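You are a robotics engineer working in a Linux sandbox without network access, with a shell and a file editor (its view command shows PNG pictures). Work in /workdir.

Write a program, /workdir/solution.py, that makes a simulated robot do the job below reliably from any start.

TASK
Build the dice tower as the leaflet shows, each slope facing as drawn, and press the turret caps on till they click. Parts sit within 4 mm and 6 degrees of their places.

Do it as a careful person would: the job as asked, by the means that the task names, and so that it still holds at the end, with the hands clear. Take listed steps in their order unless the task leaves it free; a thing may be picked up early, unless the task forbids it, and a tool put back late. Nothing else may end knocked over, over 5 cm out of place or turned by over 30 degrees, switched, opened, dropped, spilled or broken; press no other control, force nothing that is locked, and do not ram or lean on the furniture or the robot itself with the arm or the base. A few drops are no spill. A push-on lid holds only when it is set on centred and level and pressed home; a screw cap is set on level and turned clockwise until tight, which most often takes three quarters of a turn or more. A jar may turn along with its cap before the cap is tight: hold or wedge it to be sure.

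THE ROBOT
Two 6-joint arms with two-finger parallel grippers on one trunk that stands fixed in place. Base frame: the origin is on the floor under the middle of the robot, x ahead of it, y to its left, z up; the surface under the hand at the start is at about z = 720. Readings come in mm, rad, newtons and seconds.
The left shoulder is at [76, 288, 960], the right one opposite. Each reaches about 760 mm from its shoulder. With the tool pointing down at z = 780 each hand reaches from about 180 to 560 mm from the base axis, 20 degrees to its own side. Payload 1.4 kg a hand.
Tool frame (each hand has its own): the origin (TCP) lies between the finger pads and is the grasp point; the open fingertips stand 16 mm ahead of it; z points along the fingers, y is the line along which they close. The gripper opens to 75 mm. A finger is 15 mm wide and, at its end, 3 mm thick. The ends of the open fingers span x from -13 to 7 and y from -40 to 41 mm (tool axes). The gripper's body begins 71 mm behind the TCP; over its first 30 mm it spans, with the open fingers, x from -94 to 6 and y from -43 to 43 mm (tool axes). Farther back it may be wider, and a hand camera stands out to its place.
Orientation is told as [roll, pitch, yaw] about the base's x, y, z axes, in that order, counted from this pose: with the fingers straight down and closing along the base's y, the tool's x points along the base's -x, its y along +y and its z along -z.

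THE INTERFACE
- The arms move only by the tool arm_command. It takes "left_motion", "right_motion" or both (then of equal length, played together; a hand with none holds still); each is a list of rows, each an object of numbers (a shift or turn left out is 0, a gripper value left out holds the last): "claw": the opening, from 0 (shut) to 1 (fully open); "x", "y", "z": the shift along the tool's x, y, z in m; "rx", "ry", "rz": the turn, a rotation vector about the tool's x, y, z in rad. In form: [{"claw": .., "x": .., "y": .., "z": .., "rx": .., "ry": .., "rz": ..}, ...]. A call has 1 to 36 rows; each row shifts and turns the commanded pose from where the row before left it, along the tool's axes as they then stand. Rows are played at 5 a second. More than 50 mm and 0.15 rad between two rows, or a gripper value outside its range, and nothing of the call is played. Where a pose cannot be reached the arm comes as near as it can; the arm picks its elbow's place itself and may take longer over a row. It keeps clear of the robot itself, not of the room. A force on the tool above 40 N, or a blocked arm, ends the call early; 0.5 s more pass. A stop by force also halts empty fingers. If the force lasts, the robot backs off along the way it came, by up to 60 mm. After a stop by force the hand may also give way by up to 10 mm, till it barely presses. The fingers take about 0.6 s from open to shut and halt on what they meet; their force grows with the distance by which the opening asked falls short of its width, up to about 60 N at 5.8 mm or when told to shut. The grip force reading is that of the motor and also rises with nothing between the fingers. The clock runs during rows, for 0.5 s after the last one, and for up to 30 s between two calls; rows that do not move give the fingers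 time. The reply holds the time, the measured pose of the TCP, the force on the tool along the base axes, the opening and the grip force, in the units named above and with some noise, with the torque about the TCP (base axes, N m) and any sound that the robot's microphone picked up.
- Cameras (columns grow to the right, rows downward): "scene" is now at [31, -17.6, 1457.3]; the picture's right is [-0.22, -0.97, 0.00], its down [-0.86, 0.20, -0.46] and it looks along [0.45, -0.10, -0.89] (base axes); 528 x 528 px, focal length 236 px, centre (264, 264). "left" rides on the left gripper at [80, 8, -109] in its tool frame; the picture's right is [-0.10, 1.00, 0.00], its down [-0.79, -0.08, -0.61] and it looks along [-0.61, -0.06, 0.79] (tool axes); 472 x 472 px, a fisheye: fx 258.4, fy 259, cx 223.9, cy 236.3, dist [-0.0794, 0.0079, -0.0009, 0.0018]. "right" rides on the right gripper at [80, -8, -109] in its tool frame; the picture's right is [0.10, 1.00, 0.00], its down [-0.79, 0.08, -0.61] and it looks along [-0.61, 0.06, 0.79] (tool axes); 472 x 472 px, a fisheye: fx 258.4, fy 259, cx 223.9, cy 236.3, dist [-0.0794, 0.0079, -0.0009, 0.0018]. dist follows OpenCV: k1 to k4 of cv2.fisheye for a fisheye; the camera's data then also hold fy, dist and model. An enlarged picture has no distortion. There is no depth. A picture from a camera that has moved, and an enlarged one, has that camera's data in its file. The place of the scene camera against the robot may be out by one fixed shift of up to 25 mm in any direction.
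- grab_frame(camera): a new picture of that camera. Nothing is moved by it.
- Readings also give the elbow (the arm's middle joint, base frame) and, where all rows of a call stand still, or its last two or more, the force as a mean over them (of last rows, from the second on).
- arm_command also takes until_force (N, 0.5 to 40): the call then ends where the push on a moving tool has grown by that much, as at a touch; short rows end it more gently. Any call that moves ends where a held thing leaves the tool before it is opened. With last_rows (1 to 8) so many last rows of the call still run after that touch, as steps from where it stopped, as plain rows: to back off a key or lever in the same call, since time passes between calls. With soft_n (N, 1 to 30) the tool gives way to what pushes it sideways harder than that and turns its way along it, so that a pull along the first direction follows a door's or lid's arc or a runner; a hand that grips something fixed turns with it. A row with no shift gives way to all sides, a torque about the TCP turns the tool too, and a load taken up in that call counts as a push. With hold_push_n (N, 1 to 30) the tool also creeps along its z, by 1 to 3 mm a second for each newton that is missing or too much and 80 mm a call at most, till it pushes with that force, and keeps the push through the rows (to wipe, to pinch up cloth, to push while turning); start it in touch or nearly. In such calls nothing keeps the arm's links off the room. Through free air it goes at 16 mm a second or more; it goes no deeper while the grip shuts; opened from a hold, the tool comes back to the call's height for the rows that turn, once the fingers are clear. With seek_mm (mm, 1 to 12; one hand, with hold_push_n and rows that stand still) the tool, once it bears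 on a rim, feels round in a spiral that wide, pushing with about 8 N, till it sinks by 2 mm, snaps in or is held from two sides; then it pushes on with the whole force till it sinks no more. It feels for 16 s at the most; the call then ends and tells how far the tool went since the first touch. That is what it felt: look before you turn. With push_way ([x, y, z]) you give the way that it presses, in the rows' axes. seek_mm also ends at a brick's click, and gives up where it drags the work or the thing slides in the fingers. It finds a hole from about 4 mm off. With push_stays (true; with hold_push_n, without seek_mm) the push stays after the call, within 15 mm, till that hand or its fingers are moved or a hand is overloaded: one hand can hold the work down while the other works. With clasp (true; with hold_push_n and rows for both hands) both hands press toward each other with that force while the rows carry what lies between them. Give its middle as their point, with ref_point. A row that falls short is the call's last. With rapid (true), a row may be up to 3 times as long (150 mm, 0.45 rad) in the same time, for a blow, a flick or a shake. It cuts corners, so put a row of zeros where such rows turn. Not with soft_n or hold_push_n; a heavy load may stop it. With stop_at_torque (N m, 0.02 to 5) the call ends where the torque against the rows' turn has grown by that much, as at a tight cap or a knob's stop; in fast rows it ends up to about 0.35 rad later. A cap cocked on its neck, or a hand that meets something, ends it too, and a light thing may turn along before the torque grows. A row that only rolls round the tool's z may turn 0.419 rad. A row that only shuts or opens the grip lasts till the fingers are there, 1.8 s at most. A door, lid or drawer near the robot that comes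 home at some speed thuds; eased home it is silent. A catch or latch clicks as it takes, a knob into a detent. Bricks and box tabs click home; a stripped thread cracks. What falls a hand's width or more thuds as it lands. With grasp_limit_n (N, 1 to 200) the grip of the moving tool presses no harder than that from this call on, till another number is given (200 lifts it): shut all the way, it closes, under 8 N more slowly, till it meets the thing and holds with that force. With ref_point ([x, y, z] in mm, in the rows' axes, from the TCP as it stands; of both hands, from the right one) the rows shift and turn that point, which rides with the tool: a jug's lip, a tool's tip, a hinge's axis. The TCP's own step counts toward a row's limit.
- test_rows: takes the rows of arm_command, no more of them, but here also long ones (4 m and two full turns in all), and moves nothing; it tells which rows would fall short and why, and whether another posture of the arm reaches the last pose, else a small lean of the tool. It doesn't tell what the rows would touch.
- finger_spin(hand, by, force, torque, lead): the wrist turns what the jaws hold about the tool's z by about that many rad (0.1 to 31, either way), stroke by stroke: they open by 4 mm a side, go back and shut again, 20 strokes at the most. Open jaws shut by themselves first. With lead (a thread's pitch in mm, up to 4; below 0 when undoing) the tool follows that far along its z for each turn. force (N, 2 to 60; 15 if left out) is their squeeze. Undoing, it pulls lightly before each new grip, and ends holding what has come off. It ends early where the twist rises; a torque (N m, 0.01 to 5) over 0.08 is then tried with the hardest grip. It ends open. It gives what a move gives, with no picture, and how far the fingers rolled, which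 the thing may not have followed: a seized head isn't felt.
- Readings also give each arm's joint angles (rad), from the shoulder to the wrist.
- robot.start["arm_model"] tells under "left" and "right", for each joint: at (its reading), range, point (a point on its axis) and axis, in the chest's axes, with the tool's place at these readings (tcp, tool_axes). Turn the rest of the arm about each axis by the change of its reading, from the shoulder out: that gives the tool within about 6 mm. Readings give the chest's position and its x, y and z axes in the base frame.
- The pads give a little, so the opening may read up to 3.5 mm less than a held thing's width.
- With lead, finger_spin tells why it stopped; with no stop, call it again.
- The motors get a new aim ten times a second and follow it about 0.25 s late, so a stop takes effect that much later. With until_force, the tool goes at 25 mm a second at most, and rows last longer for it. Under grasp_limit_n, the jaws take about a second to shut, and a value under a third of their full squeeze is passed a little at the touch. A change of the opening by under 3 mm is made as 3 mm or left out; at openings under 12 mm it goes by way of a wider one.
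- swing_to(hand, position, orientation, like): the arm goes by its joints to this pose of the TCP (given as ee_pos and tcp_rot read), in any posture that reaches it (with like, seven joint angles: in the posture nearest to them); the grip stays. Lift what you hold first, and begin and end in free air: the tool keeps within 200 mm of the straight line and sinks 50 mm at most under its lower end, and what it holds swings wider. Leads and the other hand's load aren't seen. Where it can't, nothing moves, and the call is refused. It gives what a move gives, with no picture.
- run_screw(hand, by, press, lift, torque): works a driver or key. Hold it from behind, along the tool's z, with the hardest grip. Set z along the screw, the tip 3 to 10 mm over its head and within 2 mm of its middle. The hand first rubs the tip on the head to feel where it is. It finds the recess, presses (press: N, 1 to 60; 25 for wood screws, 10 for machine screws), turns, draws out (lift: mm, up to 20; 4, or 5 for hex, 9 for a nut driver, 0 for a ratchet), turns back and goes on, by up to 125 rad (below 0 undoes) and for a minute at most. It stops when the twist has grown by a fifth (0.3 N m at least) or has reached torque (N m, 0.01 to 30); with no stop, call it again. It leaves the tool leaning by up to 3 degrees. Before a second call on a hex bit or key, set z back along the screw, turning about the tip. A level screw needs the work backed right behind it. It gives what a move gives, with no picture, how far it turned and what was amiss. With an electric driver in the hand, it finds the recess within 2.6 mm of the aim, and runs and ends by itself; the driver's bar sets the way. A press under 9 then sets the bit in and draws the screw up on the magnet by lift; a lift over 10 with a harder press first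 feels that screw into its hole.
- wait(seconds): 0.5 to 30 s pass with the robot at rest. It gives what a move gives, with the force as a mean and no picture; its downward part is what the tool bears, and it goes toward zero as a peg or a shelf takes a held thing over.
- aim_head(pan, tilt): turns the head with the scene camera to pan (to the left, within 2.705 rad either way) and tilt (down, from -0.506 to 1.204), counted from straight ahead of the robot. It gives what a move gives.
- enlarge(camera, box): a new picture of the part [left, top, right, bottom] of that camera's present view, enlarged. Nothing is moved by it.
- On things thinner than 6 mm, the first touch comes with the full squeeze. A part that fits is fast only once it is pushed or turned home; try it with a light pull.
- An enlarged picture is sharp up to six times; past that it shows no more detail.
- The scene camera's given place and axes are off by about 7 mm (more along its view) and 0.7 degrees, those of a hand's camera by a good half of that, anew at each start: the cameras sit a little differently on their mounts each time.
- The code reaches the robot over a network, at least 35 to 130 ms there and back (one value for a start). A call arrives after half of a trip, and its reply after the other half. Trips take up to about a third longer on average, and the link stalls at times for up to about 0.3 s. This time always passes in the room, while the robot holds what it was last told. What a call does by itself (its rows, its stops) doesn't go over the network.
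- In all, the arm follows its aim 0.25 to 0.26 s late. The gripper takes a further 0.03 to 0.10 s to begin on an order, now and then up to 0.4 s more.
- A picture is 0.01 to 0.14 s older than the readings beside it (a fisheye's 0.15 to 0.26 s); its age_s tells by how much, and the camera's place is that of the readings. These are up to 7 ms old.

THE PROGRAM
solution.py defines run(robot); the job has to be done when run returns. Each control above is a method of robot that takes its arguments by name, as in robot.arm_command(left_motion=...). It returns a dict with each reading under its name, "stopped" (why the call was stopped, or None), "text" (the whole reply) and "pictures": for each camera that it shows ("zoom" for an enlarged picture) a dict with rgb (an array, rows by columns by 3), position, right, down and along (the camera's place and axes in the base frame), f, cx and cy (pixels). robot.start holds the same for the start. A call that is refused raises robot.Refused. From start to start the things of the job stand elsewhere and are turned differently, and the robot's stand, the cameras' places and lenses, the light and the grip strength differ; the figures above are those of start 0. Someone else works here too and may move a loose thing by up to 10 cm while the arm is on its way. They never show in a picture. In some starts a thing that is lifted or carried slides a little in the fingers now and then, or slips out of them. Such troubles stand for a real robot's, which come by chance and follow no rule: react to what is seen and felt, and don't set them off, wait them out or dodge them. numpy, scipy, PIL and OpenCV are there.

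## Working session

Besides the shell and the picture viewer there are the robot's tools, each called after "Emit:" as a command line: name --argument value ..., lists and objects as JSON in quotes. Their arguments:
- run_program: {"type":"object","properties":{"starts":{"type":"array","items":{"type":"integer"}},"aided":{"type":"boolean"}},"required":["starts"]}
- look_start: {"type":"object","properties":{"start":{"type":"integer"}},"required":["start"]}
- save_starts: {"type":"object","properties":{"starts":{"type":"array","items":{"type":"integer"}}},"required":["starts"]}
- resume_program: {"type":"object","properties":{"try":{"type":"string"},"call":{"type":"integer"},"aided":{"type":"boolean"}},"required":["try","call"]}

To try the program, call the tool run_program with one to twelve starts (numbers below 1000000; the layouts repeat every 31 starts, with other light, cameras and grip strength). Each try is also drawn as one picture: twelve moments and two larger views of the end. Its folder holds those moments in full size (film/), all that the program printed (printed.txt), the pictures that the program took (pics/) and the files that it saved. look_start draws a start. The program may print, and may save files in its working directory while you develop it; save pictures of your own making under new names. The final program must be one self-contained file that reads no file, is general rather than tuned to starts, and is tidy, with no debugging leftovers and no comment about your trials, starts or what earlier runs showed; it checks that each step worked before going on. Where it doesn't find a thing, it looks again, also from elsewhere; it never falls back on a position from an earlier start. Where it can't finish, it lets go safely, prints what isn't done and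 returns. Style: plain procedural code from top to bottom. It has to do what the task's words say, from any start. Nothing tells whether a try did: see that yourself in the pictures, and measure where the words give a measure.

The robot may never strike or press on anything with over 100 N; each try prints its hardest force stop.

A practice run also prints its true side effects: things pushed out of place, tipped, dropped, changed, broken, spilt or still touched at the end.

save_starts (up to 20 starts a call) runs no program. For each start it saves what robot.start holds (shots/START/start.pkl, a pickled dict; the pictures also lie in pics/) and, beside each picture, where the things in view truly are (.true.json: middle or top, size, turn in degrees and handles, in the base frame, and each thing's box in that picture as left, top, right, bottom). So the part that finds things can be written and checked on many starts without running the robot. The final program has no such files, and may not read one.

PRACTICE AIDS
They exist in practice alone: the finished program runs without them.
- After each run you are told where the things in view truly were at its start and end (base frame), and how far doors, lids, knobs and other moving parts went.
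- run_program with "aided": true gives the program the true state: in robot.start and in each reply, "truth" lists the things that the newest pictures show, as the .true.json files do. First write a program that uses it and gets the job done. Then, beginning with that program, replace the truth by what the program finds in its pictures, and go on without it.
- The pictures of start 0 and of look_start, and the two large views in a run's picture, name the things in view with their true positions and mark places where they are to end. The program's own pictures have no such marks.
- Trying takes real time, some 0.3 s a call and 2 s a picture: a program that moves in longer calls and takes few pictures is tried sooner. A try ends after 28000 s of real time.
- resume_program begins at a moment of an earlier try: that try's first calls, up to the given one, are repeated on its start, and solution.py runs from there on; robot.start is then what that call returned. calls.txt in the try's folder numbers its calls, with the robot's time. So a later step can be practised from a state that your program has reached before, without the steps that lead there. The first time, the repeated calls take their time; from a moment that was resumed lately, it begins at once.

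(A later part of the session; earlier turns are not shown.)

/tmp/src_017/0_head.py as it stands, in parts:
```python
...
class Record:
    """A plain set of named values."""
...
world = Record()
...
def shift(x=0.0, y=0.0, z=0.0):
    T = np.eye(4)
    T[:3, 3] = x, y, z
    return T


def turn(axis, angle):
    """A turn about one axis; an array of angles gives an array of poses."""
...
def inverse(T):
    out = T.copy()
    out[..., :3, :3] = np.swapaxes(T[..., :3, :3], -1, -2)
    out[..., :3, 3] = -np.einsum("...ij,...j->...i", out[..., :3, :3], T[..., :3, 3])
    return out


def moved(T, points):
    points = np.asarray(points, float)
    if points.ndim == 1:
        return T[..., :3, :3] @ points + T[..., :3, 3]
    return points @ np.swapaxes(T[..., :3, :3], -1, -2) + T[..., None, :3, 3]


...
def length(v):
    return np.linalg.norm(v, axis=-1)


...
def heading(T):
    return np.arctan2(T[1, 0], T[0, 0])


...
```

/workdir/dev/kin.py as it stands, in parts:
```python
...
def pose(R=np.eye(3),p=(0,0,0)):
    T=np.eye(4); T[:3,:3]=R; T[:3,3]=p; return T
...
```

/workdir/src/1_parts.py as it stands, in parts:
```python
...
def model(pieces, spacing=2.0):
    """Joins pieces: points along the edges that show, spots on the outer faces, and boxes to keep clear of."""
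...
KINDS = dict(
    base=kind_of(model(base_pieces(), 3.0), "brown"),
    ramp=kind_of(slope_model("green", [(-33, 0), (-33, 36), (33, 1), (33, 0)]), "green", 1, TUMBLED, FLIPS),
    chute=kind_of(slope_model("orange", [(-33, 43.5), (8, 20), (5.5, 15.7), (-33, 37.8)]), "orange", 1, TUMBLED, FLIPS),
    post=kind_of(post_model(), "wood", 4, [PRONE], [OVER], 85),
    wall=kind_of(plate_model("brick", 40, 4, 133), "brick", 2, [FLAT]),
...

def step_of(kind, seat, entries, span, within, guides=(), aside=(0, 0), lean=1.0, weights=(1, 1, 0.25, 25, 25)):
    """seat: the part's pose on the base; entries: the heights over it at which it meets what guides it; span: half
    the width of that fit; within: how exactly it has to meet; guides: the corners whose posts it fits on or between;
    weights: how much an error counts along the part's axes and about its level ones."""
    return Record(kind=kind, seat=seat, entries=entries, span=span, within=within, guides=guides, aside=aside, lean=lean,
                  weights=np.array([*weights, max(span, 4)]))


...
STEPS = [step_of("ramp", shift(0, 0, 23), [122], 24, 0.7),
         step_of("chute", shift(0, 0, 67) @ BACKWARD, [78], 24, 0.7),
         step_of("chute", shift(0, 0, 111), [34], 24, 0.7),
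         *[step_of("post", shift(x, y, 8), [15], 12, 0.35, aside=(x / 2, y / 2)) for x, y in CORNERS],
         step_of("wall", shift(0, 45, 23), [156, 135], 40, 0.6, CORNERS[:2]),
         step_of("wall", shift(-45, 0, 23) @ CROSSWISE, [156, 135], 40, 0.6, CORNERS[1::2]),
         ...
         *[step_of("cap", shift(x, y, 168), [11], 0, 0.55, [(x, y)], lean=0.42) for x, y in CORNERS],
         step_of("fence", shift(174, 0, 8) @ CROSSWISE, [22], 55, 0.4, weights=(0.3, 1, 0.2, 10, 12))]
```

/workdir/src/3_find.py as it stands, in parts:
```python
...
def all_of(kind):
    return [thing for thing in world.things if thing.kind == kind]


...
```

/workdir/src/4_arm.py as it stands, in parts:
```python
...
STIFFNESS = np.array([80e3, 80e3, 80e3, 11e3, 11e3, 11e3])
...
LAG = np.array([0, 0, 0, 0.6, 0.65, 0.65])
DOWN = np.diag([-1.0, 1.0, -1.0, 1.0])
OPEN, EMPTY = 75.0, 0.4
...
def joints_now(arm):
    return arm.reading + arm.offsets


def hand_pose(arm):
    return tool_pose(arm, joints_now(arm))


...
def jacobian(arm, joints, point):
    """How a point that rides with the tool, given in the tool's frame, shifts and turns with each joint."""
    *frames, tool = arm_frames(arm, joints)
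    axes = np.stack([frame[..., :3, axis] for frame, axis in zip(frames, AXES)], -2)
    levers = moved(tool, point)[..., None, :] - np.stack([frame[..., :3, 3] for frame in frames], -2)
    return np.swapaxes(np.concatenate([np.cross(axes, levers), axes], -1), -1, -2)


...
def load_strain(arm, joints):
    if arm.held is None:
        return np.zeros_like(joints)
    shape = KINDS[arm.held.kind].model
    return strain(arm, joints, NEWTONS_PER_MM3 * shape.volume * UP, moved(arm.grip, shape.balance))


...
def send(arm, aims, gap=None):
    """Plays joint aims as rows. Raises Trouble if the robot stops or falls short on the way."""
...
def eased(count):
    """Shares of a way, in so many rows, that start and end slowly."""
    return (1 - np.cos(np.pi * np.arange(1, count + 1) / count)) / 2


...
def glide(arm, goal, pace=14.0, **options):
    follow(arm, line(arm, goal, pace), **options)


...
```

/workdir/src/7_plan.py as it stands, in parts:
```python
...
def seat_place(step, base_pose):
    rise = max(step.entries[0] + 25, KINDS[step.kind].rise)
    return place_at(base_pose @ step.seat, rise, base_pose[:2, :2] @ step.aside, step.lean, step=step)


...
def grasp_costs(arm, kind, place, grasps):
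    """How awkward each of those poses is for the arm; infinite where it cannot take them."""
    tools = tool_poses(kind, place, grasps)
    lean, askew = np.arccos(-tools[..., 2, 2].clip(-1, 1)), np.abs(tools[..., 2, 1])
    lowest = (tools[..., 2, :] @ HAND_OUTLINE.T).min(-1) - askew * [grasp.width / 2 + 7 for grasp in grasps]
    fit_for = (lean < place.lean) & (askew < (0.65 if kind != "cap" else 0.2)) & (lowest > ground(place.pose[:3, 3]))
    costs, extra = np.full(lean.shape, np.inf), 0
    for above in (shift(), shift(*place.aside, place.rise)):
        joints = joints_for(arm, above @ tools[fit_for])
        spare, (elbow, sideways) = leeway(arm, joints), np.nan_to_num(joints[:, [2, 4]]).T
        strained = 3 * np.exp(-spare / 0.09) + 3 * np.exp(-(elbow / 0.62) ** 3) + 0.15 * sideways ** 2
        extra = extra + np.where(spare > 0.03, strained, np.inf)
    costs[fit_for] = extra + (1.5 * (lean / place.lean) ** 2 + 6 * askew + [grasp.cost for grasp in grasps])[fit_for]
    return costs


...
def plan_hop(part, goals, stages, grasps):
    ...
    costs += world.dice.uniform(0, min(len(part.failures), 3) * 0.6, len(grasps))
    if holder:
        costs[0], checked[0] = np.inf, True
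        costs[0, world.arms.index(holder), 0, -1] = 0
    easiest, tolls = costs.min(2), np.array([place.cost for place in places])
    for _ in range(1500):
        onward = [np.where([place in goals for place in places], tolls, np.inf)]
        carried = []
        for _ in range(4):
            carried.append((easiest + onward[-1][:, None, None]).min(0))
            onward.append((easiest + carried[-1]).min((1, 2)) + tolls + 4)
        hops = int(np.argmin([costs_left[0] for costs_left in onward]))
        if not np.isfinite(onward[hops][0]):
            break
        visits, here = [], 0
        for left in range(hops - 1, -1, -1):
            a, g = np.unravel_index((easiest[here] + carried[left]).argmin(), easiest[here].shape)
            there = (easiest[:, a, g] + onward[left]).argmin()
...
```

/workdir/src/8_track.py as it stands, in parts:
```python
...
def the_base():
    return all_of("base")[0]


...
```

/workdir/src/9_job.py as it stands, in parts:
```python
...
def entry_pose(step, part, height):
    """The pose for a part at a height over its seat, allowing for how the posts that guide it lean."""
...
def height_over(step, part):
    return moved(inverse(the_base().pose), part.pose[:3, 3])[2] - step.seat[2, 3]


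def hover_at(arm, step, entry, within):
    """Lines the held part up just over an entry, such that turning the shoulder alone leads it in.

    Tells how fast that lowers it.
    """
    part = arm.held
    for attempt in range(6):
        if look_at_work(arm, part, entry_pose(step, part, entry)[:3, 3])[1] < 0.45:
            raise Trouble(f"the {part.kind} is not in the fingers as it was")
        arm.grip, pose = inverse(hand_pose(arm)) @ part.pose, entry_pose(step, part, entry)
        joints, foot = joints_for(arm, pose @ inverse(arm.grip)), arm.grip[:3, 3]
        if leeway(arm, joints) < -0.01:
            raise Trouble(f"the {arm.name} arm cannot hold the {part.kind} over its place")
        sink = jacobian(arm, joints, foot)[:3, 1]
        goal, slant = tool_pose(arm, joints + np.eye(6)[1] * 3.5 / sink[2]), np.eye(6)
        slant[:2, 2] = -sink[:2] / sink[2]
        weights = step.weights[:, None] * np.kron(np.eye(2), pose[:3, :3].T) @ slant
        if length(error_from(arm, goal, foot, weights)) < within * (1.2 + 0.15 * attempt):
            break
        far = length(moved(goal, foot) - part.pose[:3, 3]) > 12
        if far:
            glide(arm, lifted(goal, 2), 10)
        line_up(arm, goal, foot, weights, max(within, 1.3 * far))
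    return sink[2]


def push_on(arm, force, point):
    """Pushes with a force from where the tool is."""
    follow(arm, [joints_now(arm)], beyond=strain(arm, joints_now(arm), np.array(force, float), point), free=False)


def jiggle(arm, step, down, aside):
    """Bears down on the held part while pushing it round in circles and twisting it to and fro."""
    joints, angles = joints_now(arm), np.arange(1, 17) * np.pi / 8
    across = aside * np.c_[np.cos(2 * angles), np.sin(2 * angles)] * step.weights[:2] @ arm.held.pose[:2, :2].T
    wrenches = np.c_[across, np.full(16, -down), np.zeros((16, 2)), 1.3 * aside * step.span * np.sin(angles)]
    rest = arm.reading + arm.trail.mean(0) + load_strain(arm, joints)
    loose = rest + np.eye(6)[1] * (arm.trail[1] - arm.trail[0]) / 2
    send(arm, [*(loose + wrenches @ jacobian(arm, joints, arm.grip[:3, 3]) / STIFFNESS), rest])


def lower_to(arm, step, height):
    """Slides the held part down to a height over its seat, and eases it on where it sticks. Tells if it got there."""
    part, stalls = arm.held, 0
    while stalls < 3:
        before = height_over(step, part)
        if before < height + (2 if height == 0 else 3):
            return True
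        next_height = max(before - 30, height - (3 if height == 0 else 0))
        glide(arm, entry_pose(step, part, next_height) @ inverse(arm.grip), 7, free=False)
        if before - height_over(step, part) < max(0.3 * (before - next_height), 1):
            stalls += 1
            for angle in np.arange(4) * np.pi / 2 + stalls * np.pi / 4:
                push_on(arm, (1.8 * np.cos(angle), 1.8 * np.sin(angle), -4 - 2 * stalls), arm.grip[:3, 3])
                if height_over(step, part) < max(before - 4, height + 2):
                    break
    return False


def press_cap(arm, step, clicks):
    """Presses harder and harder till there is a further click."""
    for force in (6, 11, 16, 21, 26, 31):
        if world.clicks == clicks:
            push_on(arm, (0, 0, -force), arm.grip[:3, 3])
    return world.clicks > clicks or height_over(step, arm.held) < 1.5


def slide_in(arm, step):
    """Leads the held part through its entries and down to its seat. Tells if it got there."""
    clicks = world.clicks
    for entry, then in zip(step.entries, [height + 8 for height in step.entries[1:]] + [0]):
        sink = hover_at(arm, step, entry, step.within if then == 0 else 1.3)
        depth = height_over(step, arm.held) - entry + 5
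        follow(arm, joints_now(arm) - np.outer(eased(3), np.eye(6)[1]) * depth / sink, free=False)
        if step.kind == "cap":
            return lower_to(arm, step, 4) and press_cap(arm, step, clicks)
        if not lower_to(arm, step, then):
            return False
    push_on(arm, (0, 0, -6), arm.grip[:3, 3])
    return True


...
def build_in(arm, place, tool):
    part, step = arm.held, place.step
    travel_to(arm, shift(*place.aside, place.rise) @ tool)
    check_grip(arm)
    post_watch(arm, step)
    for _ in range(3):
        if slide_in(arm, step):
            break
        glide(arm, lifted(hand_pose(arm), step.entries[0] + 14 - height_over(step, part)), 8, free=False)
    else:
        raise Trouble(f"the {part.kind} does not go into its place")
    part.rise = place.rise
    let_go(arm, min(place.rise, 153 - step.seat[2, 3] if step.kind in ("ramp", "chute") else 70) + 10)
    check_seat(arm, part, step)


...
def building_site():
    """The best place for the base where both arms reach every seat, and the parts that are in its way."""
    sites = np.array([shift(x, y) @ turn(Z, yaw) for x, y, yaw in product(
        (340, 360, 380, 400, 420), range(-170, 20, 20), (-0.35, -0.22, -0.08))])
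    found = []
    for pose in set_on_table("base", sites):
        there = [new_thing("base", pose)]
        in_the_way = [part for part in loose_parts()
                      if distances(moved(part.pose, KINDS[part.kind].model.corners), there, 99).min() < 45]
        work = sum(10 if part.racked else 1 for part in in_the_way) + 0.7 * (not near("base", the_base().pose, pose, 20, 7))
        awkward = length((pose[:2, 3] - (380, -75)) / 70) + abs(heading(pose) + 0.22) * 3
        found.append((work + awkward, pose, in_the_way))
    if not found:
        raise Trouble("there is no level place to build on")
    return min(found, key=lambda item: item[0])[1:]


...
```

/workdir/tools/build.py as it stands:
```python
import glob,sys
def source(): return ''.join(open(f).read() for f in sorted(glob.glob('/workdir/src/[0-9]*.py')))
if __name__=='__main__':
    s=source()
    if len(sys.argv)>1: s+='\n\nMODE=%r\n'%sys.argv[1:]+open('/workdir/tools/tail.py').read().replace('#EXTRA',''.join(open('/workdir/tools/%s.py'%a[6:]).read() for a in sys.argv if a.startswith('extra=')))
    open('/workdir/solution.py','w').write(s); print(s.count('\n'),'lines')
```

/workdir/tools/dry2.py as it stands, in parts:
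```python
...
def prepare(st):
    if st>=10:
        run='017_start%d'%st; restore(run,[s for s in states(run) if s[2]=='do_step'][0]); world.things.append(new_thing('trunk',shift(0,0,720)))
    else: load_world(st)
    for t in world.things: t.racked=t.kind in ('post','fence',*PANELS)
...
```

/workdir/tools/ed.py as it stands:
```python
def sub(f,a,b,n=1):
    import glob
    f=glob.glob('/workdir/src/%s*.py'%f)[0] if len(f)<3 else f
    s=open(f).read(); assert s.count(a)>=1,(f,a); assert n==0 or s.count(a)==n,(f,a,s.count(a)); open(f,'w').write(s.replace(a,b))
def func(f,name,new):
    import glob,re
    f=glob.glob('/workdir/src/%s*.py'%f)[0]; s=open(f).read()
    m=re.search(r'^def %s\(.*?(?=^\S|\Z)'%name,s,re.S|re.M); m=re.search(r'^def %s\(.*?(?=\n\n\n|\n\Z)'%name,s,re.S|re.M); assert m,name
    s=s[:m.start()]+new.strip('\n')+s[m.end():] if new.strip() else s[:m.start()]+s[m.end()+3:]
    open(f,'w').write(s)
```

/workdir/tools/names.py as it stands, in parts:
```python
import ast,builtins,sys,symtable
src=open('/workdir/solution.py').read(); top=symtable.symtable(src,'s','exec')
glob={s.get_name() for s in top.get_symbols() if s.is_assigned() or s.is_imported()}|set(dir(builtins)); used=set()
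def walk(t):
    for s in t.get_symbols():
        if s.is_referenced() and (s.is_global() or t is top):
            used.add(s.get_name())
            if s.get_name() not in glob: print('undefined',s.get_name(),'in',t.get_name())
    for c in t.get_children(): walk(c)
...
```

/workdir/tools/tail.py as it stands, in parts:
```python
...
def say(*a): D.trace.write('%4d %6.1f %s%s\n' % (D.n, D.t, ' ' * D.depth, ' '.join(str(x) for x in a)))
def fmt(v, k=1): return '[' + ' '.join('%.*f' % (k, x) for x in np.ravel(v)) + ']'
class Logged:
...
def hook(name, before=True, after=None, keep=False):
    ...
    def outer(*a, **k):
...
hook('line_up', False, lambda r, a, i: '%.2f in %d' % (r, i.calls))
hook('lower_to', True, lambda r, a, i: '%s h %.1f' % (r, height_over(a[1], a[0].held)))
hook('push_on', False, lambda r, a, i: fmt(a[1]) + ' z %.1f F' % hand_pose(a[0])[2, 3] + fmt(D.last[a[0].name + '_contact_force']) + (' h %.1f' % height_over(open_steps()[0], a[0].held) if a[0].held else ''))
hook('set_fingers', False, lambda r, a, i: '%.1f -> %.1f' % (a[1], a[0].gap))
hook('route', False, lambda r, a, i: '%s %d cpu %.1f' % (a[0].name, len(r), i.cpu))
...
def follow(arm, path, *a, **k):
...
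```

```bash
cd /workdir && cat > /tmp/q.py <<'E'
import sys; sys.path.insert(0,'tools')
from dry2 import *
for st in [s for s in range(20) if s!=15]:
    prepare(st); r=all_of('rack')[0]; site,way=building_site()
    print(st,'rack',r.pose[:2,3],'%.2f'%heading(r.pose),'base',the_base().pose[:2,3],'%.2f'%heading(the_base().pose),'site',site[:2,3],'%.2f'%heading(site),[p.kind for p in way])
prepare(0)
ks=[0,2,3,4,5,6,7,8,9,10,11,12,13,14,15,16]
print('steps',ks)
for x,y,yaw in [(380,-75,-.22),(400,-30,-.22),(360,-75,-.22),(340,-75,-.22),(380,-75,-.35),(380,-75,-.5),(360,-40,-.35),(360,-40,-.5),(380,-20,-.5),(380,-120,-.22),(400,-120,-.22)]:
    B=shift(x,y,720)@turn(Z,yaw)
    for arm in world.arms:
        print(x,y,yaw,arm.name[0],' '.join('%4.1f'%grasp_costs(arm,STEPS[k].kind,seat_place(STEPS[k],B),world.grasps[STEPS[k].kind]).min() for k in ks))
E
python3 /tmp/q.py
```

```text
0 rack [ 299.84 -433.48] 0.08 base [495.48 -77.34] -1.68 site [380. -70.] -0.22 ['chute', 'cap']
1 rack [ 348.85 -413.04] -0.18 base [586.76 -34.08] -1.52 site [420. -50.] -0.22 ['ramp']
2 rack [ 348.4 -489. ] 0.05 base [ 571.08 -126.01] -1.59 site [ 380. -110.] -0.22 ['ramp']
3 rack [ 238.83 -336.31] -0.10 base [492.24 -60.7 ] 2.98 site [380. -70.] -0.22 []
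4 rack [ 249.23 -341.79] -0.05 base [491.49 -27.77] -2.76 site [380. -70.] -0.22 []
5 rack [ 338.52 -320.39] -0.03 base [569.84 -62.97] 1.26 site [380. -90.] -0.22 []
6 rack [ 305.32 -383.92] -0.05 base [493.08 -37.01] -1.59 site [380. -10.] -0.22 []
7 rack [ 301.65 -421.78] -0.06 base [504.89 -39.35] -1.78 site [380. -70.] -0.22 ['chute']
8 rack [ 350.04 -425.66] -0.01 base [564.92 -85.01] -1.55 site [ 380. -150.] -0.22 ['ramp']
9 rack [ 340.15 -315.92] 0.08 base [599.65  15.11] 2.93 site [360. -70.] -0.22 ['chute']
10 rack [ 342.65 -424.15] -0.19 base [567.77 -59.38] -1.47 site [380. -70.] -0.22 ['crown']
11 rack [ 336.79 -313.89] -0.20 base [483.32 -28.11] -0.29 site [ 380. -110.] -0.22 []
12 rack [ 249.28 -335.03] -0.04 base [471.48  85.93] -1.49 site [380. -70.] -0.22 ['crown']
13 rack [ 274.64 -368.66] -0.13 base [ 505.29 -138.16] 1.18 site [400. -30.] -0.22 ['chute']
14 rack [ 346.48 -357.82] -0.22 base [497.56 -90.91] 0.73 site [380. -90.] -0.22 ['ramp']
16 rack [ 313.44 -422.4 ] 0.01 base [594.82 -84.55] -2.43 site [ 420. -130.] -0.22 []
17 rack [ 393.9  -428.51] 0.03 base [655.82 -73.66] -2.15 site [420. -50.] -0.22 []
18 rack [ 318.26 -415.7 ] -0.14 base [ 553.1  -174.97] 2.51 site [ 400. -110.] -0.22 []
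19 rack [ 338.81 -455.23] -0.11 base [ 499.24 -201.03] 0.81 site [380. -90.] -0.22 ['chute']
steps [0, 2, 3, 4, 5, 6, 7, 8, 9, 10, 11, 12, 13, 14, 15, 16]
380 -75 -0.22 l  0.3  0.3  0.4  0.1  1.3  0.5  0.8  1.0  1.3  4.0  0.4  2.1  0.6  inf  1.3  inf
380 -75 -0.22 r  0.1  0.1  0.5  0.1  0.1  0.1  1.0  0.5  0.6  0.9  0.3  0.8  0.4  0.4  0.2  0.5
400 -30 -0.22 l  0.2  0.2  0.4  0.1  0.9  0.3  0.6  1.1  1.0  2.3  0.4  1.4  0.5  inf  0.9  inf
400 -30 -0.22 r  0.2  0.2  0.7  0.2  0.2  0.1  1.4  0.5  0.8  0.9  0.4  1.6  0.7  0.7  0.3  0.9
360 -75 -0.22 l  0.2  0.3  0.4  0.1  1.3  0.3  0.8  0.9  1.3  2.4  0.4  1.3  0.5  inf  1.1  inf
360 -75 -0.22 r  0.1  0.1  0.3  0.1  0.1  0.1  1.0  0.5  0.6  0.7  0.3  0.7  0.4  0.3  0.2  0.2
340 -75 -0.22 l  0.2  0.2  0.3  0.1  1.1  0.3  0.7  0.9  1.3  1.5  0.4  1.1  0.4  inf  1.1  5.6
340 -75 -0.22 r  0.1  0.1  0.2  0.1  0.1  0.1  1.0  0.5  0.6  0.6  0.3  0.6  0.3  0.3  0.2  0.1
380 -75 -0.35 l  0.3  0.3  0.5  0.1  1.2  0.3  0.8  1.4  1.2  3.4  0.4  3.6  0.7  inf  1.1  inf
380 -75 -0.35 r  0.1  0.1  0.4  0.1  0.1  0.1  1.3  0.5  0.8  0.6  0.3  0.8  0.4  0.4  0.2  0.2
380 -75 -0.5 l  0.2  0.3  0.5  0.1  0.9  0.2  0.7  1.9  0.9  inf  0.5  inf  0.7  inf  1.1  inf
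380 -75 -0.5 r  0.1  0.1  0.3  0.2  0.1  0.1  1.7  0.5  1.1  0.5  0.3  0.7  0.5  0.3  0.2  0.2
360 -40 -0.35 l  0.2  0.2  0.3  0.1  0.8  0.2  0.5  1.2  0.8  1.9  0.4  1.1  0.4  3.3  0.7  inf
360 -40 -0.35 r  0.1  0.1  0.4  0.2  0.1  0.1  1.4  0.5  1.1  0.6  0.3  0.8  0.5  0.4  0.2  0.2
360 -40 -0.5 l  0.2  0.2  0.4  0.1  0.6  0.2  0.5  1.8  0.8  inf  0.4  1.2  0.4  3.0  0.6  inf
360 -40 -0.5 r  0.1  0.1  0.3  0.2  0.1  0.1  2.7  0.4  1.5  0.5  0.3  0.8  0.6  0.3  0.2  0.1
380 -20 -0.5 l  0.2  0.2  0.4  0.1  0.5  0.1  0.5  2.5  0.7  inf  0.4  1.2  0.4  2.6  0.6  inf
380 -20 -0.5 r  0.2  0.2  0.4  0.2  0.1  0.1  3.8  0.4  1.6  0.5  0.4  1.2  0.8  0.4  0.3  0.2
380 -120 -0.22 l  0.6  0.6  0.8  0.2  5.2  0.7  1.0  1.3  2.6  inf  1.0  inf  1.0  inf  inf  inf
380 -120 -0.22 r  0.1  0.1  0.3  0.1  0.1  0.1  0.7  0.6  0.5  0.9  0.3  0.7  0.3  0.3  0.2  0.3
400 -120 -0.22 l  0.8  0.8  0.8  0.2  7.2  0.8  1.2  1.4  3.5  inf  1.0  inf  1.1  inf  inf  inf
400 -120 -0.22 r  0.1  0.1  0.3  0.1  0.1  0.1  0.8  0.6  0.5  1.0  0.3  0.7  0.4  0.4  0.2  0.6
```

```bash
cd /workdir && cat > /tmp/e.py <<'E'
import sys; sys.path.insert(0,'tools')
from ed import *
func('9','jiggle','''def jiggle(arm, step, down, aside):
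    """Bears down on the held part while pushing it round in circles and twisting it to and fro."""
    joints, angles = joints_now(arm), np.arange(1, 17) * np.pi / 8
    across = np.c_[np.cos(2 * angles), np.sin(2 * angles)] * step.weights[:2] @ arm.held.pose[:2, :2].T
    wrenches = np.r_[aside * np.c_[across, np.zeros((16, 3)), 72 * np.sin(angles)], np.zeros((1, 6))] - down * np.eye(6)[2]
    loose = arm.reading + np.where(SHOULDER, arm.trail[1], arm.trail.mean(0)) + load_strain(arm, joints)
    send(arm, loose + wrenches @ jacobian(arm, joints, arm.grip[:3, 3]) / STIFFNESS)


def enter(arm, step, entry, within):
    """Lines the held part up, dips it into an entry and feels for the opening if need be. Tells if it is in."""
    part, corners = arm.held, KINDS[step.kind].model.corners
    sink = hover_at(arm, step, entry, within)
    depth = height_over(step, part) - entry + 5.5
    follow(arm, joints_now(arm) - np.outer(eased(3), SHOULDER) * depth / sink, free=False)
    for aside in (1.2, 1.8, 2.4, 3.0, 3.6, None):
        if height_over(step, part, corners[corners[:, 2] == 0]) < entry - 2:
            return True
        if aside:
            jiggle(arm, step, 2.0, aside)
    return False
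''')
func('9','lower_to','''def lower_to(arm, step, height):
    """Slides the held part down to a height over its seat, and eases it on where it sticks. Tells if it got there."""
    part, stalls = arm.held, 0
    while height_over(step, part) > height + (2 if height == 0 else 3):
        if stalls == 4:
            return False
        before = height_over(step, part)
        next_height = max(before - 30, height - (3 if height == 0 else 0))
        glide(arm, entry_pose(step, part, next_height) @ inverse(arm.grip), 7, free=False)
        if before - height_over(step, part) < max(0.3 * (before - next_height), 1):
            stalls += 1
            jiggle(arm, step, 1 + 2 * stalls, 1.4 + 0.5 * stalls)
    return True
''')
func('9','slide_in','''def slide_in(arm, step):
    """Leads the held part through its entries and down to its seat. Tells if it got there."""
    clicks, last = world.clicks, 4 if step.kind == "cap" else 0
    for entry, then in zip(step.entries, [height + 8 for height in step.entries[1:]] + [last]):
        if not (enter(arm, step, entry, step.within if then == last else 1.3) and lower_to(arm, step, then)):
            return False
    if step.kind == "cap":
        return press_cap(arm, step, clicks)
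    push_on(arm, (0, 0, -6), arm.grip[:3, 3])
    return True
''')
func('9','height_over','''def height_over(step, part, points=((0, 0, 0),)):
    """How far the highest of some points of a part, by default the middle of its foot, is over its seat."""
    return moved(inverse(the_base().pose) @ part.pose, points)[:, 2].max() - step.seat[2, 3]
''')
sub('9','''        arm.grip, pose = inverse(hand_pose(arm)) @ part.pose, entry_pose(step, part, entry)
''','''        arm.grip = inverse(hand_pose(arm)) @ part.pose
        pose = entry_pose(step, part, entry + step.tip * step.weights[5]) @ turn(Y, step.tip)
''')
sub('9','np.eye(6)[1] * 3.5 / sink[2]','SHOULDER * 3.5 / sink[2]')
sub('9','for _ in range(3):\n        if slide_in','for _ in range(4):\n        if slide_in')
sub('4','DOWN = np.diag','SHOULDER = np.eye(6)[1]\nDOWN = np.diag')
sub('1','''def step_of(kind, seat, entries, span, within, guides=(), aside=(0, 0), lean=1.0, weights=(1, 1, 0.25, 25, 25)):''','''def step_of(kind, seat, entries, span, within, guides=(), aside=(0, 0), lean=1.0, weights=(1, 1, 0.25, 25, 25), tip=0.0):''')
sub('1','''    weights: how much an error counts along the part's axes and about its level ones."""
    return Record(kind=kind, seat=seat, entries=entries, span=span, within=within, guides=guides, aside=aside, lean=lean,
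''','''    weights: how much an error counts along the part's axes and about its level ones; tip: the slant at which it
    enters, one end first."""
    return Record(kind=kind, seat=seat, entries=entries, within=within, guides=guides, aside=aside, lean=lean, tip=tip,
''')
sub('1','[22], 55, 0.4, weights=(0.3, 1, 0.2, 10, 12))','[22], 55, 0.5, weights=(0.3, 1, 0.2, 10, 12), tip=0.025)')
sub('7','(elbow / 0.62)','(elbow / 0.7)')
sub('9','''        awkward = length((pose[:2, 3] - (380, -75)) / 70) + abs(heading(pose) + 0.22) * 3
''','''        farthest = min(length((pose @ STEPS[-1].seat - arm.root)[:2, 3]) for arm in world.arms)
        awkward = length((pose[:2, 3] - (375, -75)) / 70) + abs(heading(pose) + 0.25) * 3 + max(farthest - 520, 0) / 40
''')
E
python3 /tmp/e.py && grep -n "step.span\|\.span" src/*.py; python3 - <<'E'
p='/workdir/tools/tail.py'; s=open(p).read()
s=s.replace("hook('set_fingers'","hook('enter', False, lambda r, a, i: '%s h %.1f' % (r, height_over(a[1], a[0].held)))\n_jiggle = jiggle\ndef jiggle(arm, step, down, aside):\n    c = KINDS[step.kind].model.corners; h = height_over(step, arm.held); _jiggle(arm, step, down, aside)\n    say('= jiggle', down, aside, 'h %.1f -> %.1f top %.1f' % (h, height_over(step, arm.held), height_over(step, arm.held, c[c[:, 2] == 0])), 'off', fmt((inverse(entry_pose(step, arm.held, 0)) @ arm.held.pose)[:2, 3]))\nhook('set_fingers'",1)
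open(p,'w').write(s)
E
python3 tools/names.py; python3 tools/build.py; cd tools && timeout 550 python3 dry2.py '[0,1,2,13,16,17]' 17
```

```text
unused ['cap_hold', 'os', 'state']
longest line 279
2185 lines
0 site [360. -70.] -0.22 chL0/0 caR46/40 baL40/40 raL40/40 chL19/20 chL20/20 poR20/20 poR10/10 poR0/0 poR40/40 waR30/30 waR30/30 wiR30/30 gaR30/30 crL25/30 caL*29/5(4s) caL*10/10 caL*40/50(3s) caR15/15(3s) caL*40/50(3s) caR5/5(5s) caL*0/0 caR15/15 caL*40/50(4s) caR0/0(4s) feR20/20
1 site [360. -50.] -0.22 raL21/20 caL*1/5(3s) baR10/10 raL40/40 chR10/10 chL20/20 poR20/20 poR10/10 poR0/0 poR40/40 waR40/40 waR30/30 wiR30/30 gaR30/30 crL10/10 caL*50/40(3s) caL*1/0 caL*45/40 caL*40/50 caL20/20 caL*45/45(3s) caL0/0(3s) caL*30/30(3s) caR0/0(3s) caL15/15 feR20/20
2 site [ 380. -110.] -0.22 raR0/0 baR0/0 raR*10/10 raR0/0 chR20/20 chL50/50 poR20/20 poR10/10 poR10/10 poR40/40 waR30/30 waR30/30 wiR30/30 gaR30/30 crR20/20 caR15/15(4s) caL16/15 caL*46/45(4s) caR*49/40(4s) caR0/0(3s) caL*40/50(3s) caR0/0(3s) feR20/20
13 site [380. -90.] -0.22 chL10/10 raL20/20 baR20/20 raL*0/0 raR30/30 chL*0/0 chR30/30 chL30/30 poR20/20 poR10/10 poR0/0 poR40/40 waR30/30 waR30/30 wiR20/20 gaR30/30 crL20/20 caL*20/10(10s) caL*50/40(3s) caR15/15(3s) caL*50/40(4s) caR0/0(4s) caL*50/40(4s) caR0/0(4s) caL*50/40(4s) caR20/20(4s) feR20/20
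16 site [ 400. -150.] -0.22 baR*20/20 baR10/10 raL*0/0 raL50/50 chR20/20 chL50/50 poR20/20 poR10/10 poR0/0 poR0/0 waR30/30 waR30/30 wiR30/30 gaR40/40 crL41/40 caL*0/0 caL*5/5(3s) caR*50/40(3s) caR20/20 caL*50/40(4s) caR0/0(4s) caL*50/40(4s) caR15/15(4s) caL*40/50(4s) caR0/0(4s) feR20/20
17 site [420. -50.] -0.35 baR*30/30 baR10/10 raR30/30 chL*0/0 chL20/20 chL30/30 poR30/30 poR20/20 poR10/10 poR40/40 waR50/50 waR30/30 wiR30/30 gaR40/40 crL30/30 caL*40/40 caR20/20 caL*45/45 caL15/15 caL*0/0 caL*40/50 caR15/15 caL*52/52 caL*40/50 caR0/0 feR40/40
```

```bash
cd /workdir && python3 tools/build.py && python3 tools/names.py; sed -n '/^def jiggle/,/^def note_if_seated/p' src/9_job.py; df -h /workdir | tail -1; nproc
```

```text
2185 lines
unused ['cap_hold', 'run']
longest line 134
def jiggle(arm, step, down, aside):
    """Bears down on the held part while pushing it round in circles and twisting it to and fro."""
    joints, angles = joints_now(arm), np.arange(1, 17) * np.pi / 8
    across = np.c_[np.cos(2 * angles), np.sin(2 * angles)] * step.weights[:2] @ arm.held.pose[:2, :2].T
    wrenches = np.r_[aside * np.c_[across, np.zeros((16, 3)), 72 * np.sin(angles)], np.zeros((1, 6))] - down * np.eye(6)[2]
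    loose = arm.reading + np.where(SHOULDER, arm.trail[1], arm.trail.mean(0)) + load_strain(arm, joints)
    send(arm, loose + wrenches @ jacobian(arm, joints, arm.grip[:3, 3]) / STIFFNESS)


def enter(arm, step, entry, within):
    """Lines the held part up, dips it into an entry and feels for the opening if need be. Tells if it is in."""
    part, corners = arm.held, KINDS[step.kind].model.corners
    sink = hover_at(arm, step, entry, within)
    depth = height_over(step, part) - entry + 5.5
    follow(arm, joints_now(arm) - np.outer(eased(3), SHOULDER) * depth / sink, free=False)
    for aside in (1.2, 1.8, 2.4, 3.0, 3.6, None):
        if height_over(step, part, corners[corners[:, 2] == 0]) < entry - 2:
            return True
        if aside:
            jiggle(arm, step, 2.0, aside)
    return False


def lower_to(arm, step, height):
    """Slides the held part down to a height over its seat, and eases it on where it sticks. Tells if it got there."""
    part, stalls = arm.held, 0
    while height_over(step, part) > height + (2 if height == 0 else 3):
        if stalls == 4:
            return False
        before = height_over(step, part)
        next_height = max(before - 30, height - (3 if height == 0 else 0))
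        glide(arm, entry_pose(step, part, next_height) @ inverse(arm.grip), 7, free=False)
        if before - height_over(step, part) < max(0.3 * (before - next_height), 1):
            stalls += 1
            jiggle(arm, step, 1 + 2 * stalls, 1.4 + 0.5 * stalls)
    return True


def press_cap(arm, step, clicks):
    """Presses harder and harder till there is a further click."""
    for force in (6, 11, 16, 21, 26, 31):
        if world.clicks == clicks:
            push_on(arm, (0, 0, -force), arm.grip[:3, 3])
    return world.clicks > clicks or height_over(step, arm.held) < 1.5


def slide_in(arm, step):
    """Leads the held part through its entries and down to its seat. Tells if it got there."""
    clicks, last = world.clicks, 4 if step.kind == "cap" else 0
    for entry, then in zip(step.entries, [height + 8 for height in step.entries[1:]] + [last]):
        if not (enter(arm, step, entry, step.within if then == last else 1.3) and lower_to(arm, step, then)):
            return False
    if step.kind == "cap":
        return press_cap(arm, step, clicks)
    push_on(arm, (0, 0, -6), arm.grip[:3, 3])
    return True


def note_if_seated(part, step):
/dev/vda        252G  4.8G   77G   6% /
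2
```

```bash
cd /workdir && python3 tools/build.py dev=1 && python3 -c "import ast;ast.parse(open('solution.py').read())"
```

```text
2315 lines
```

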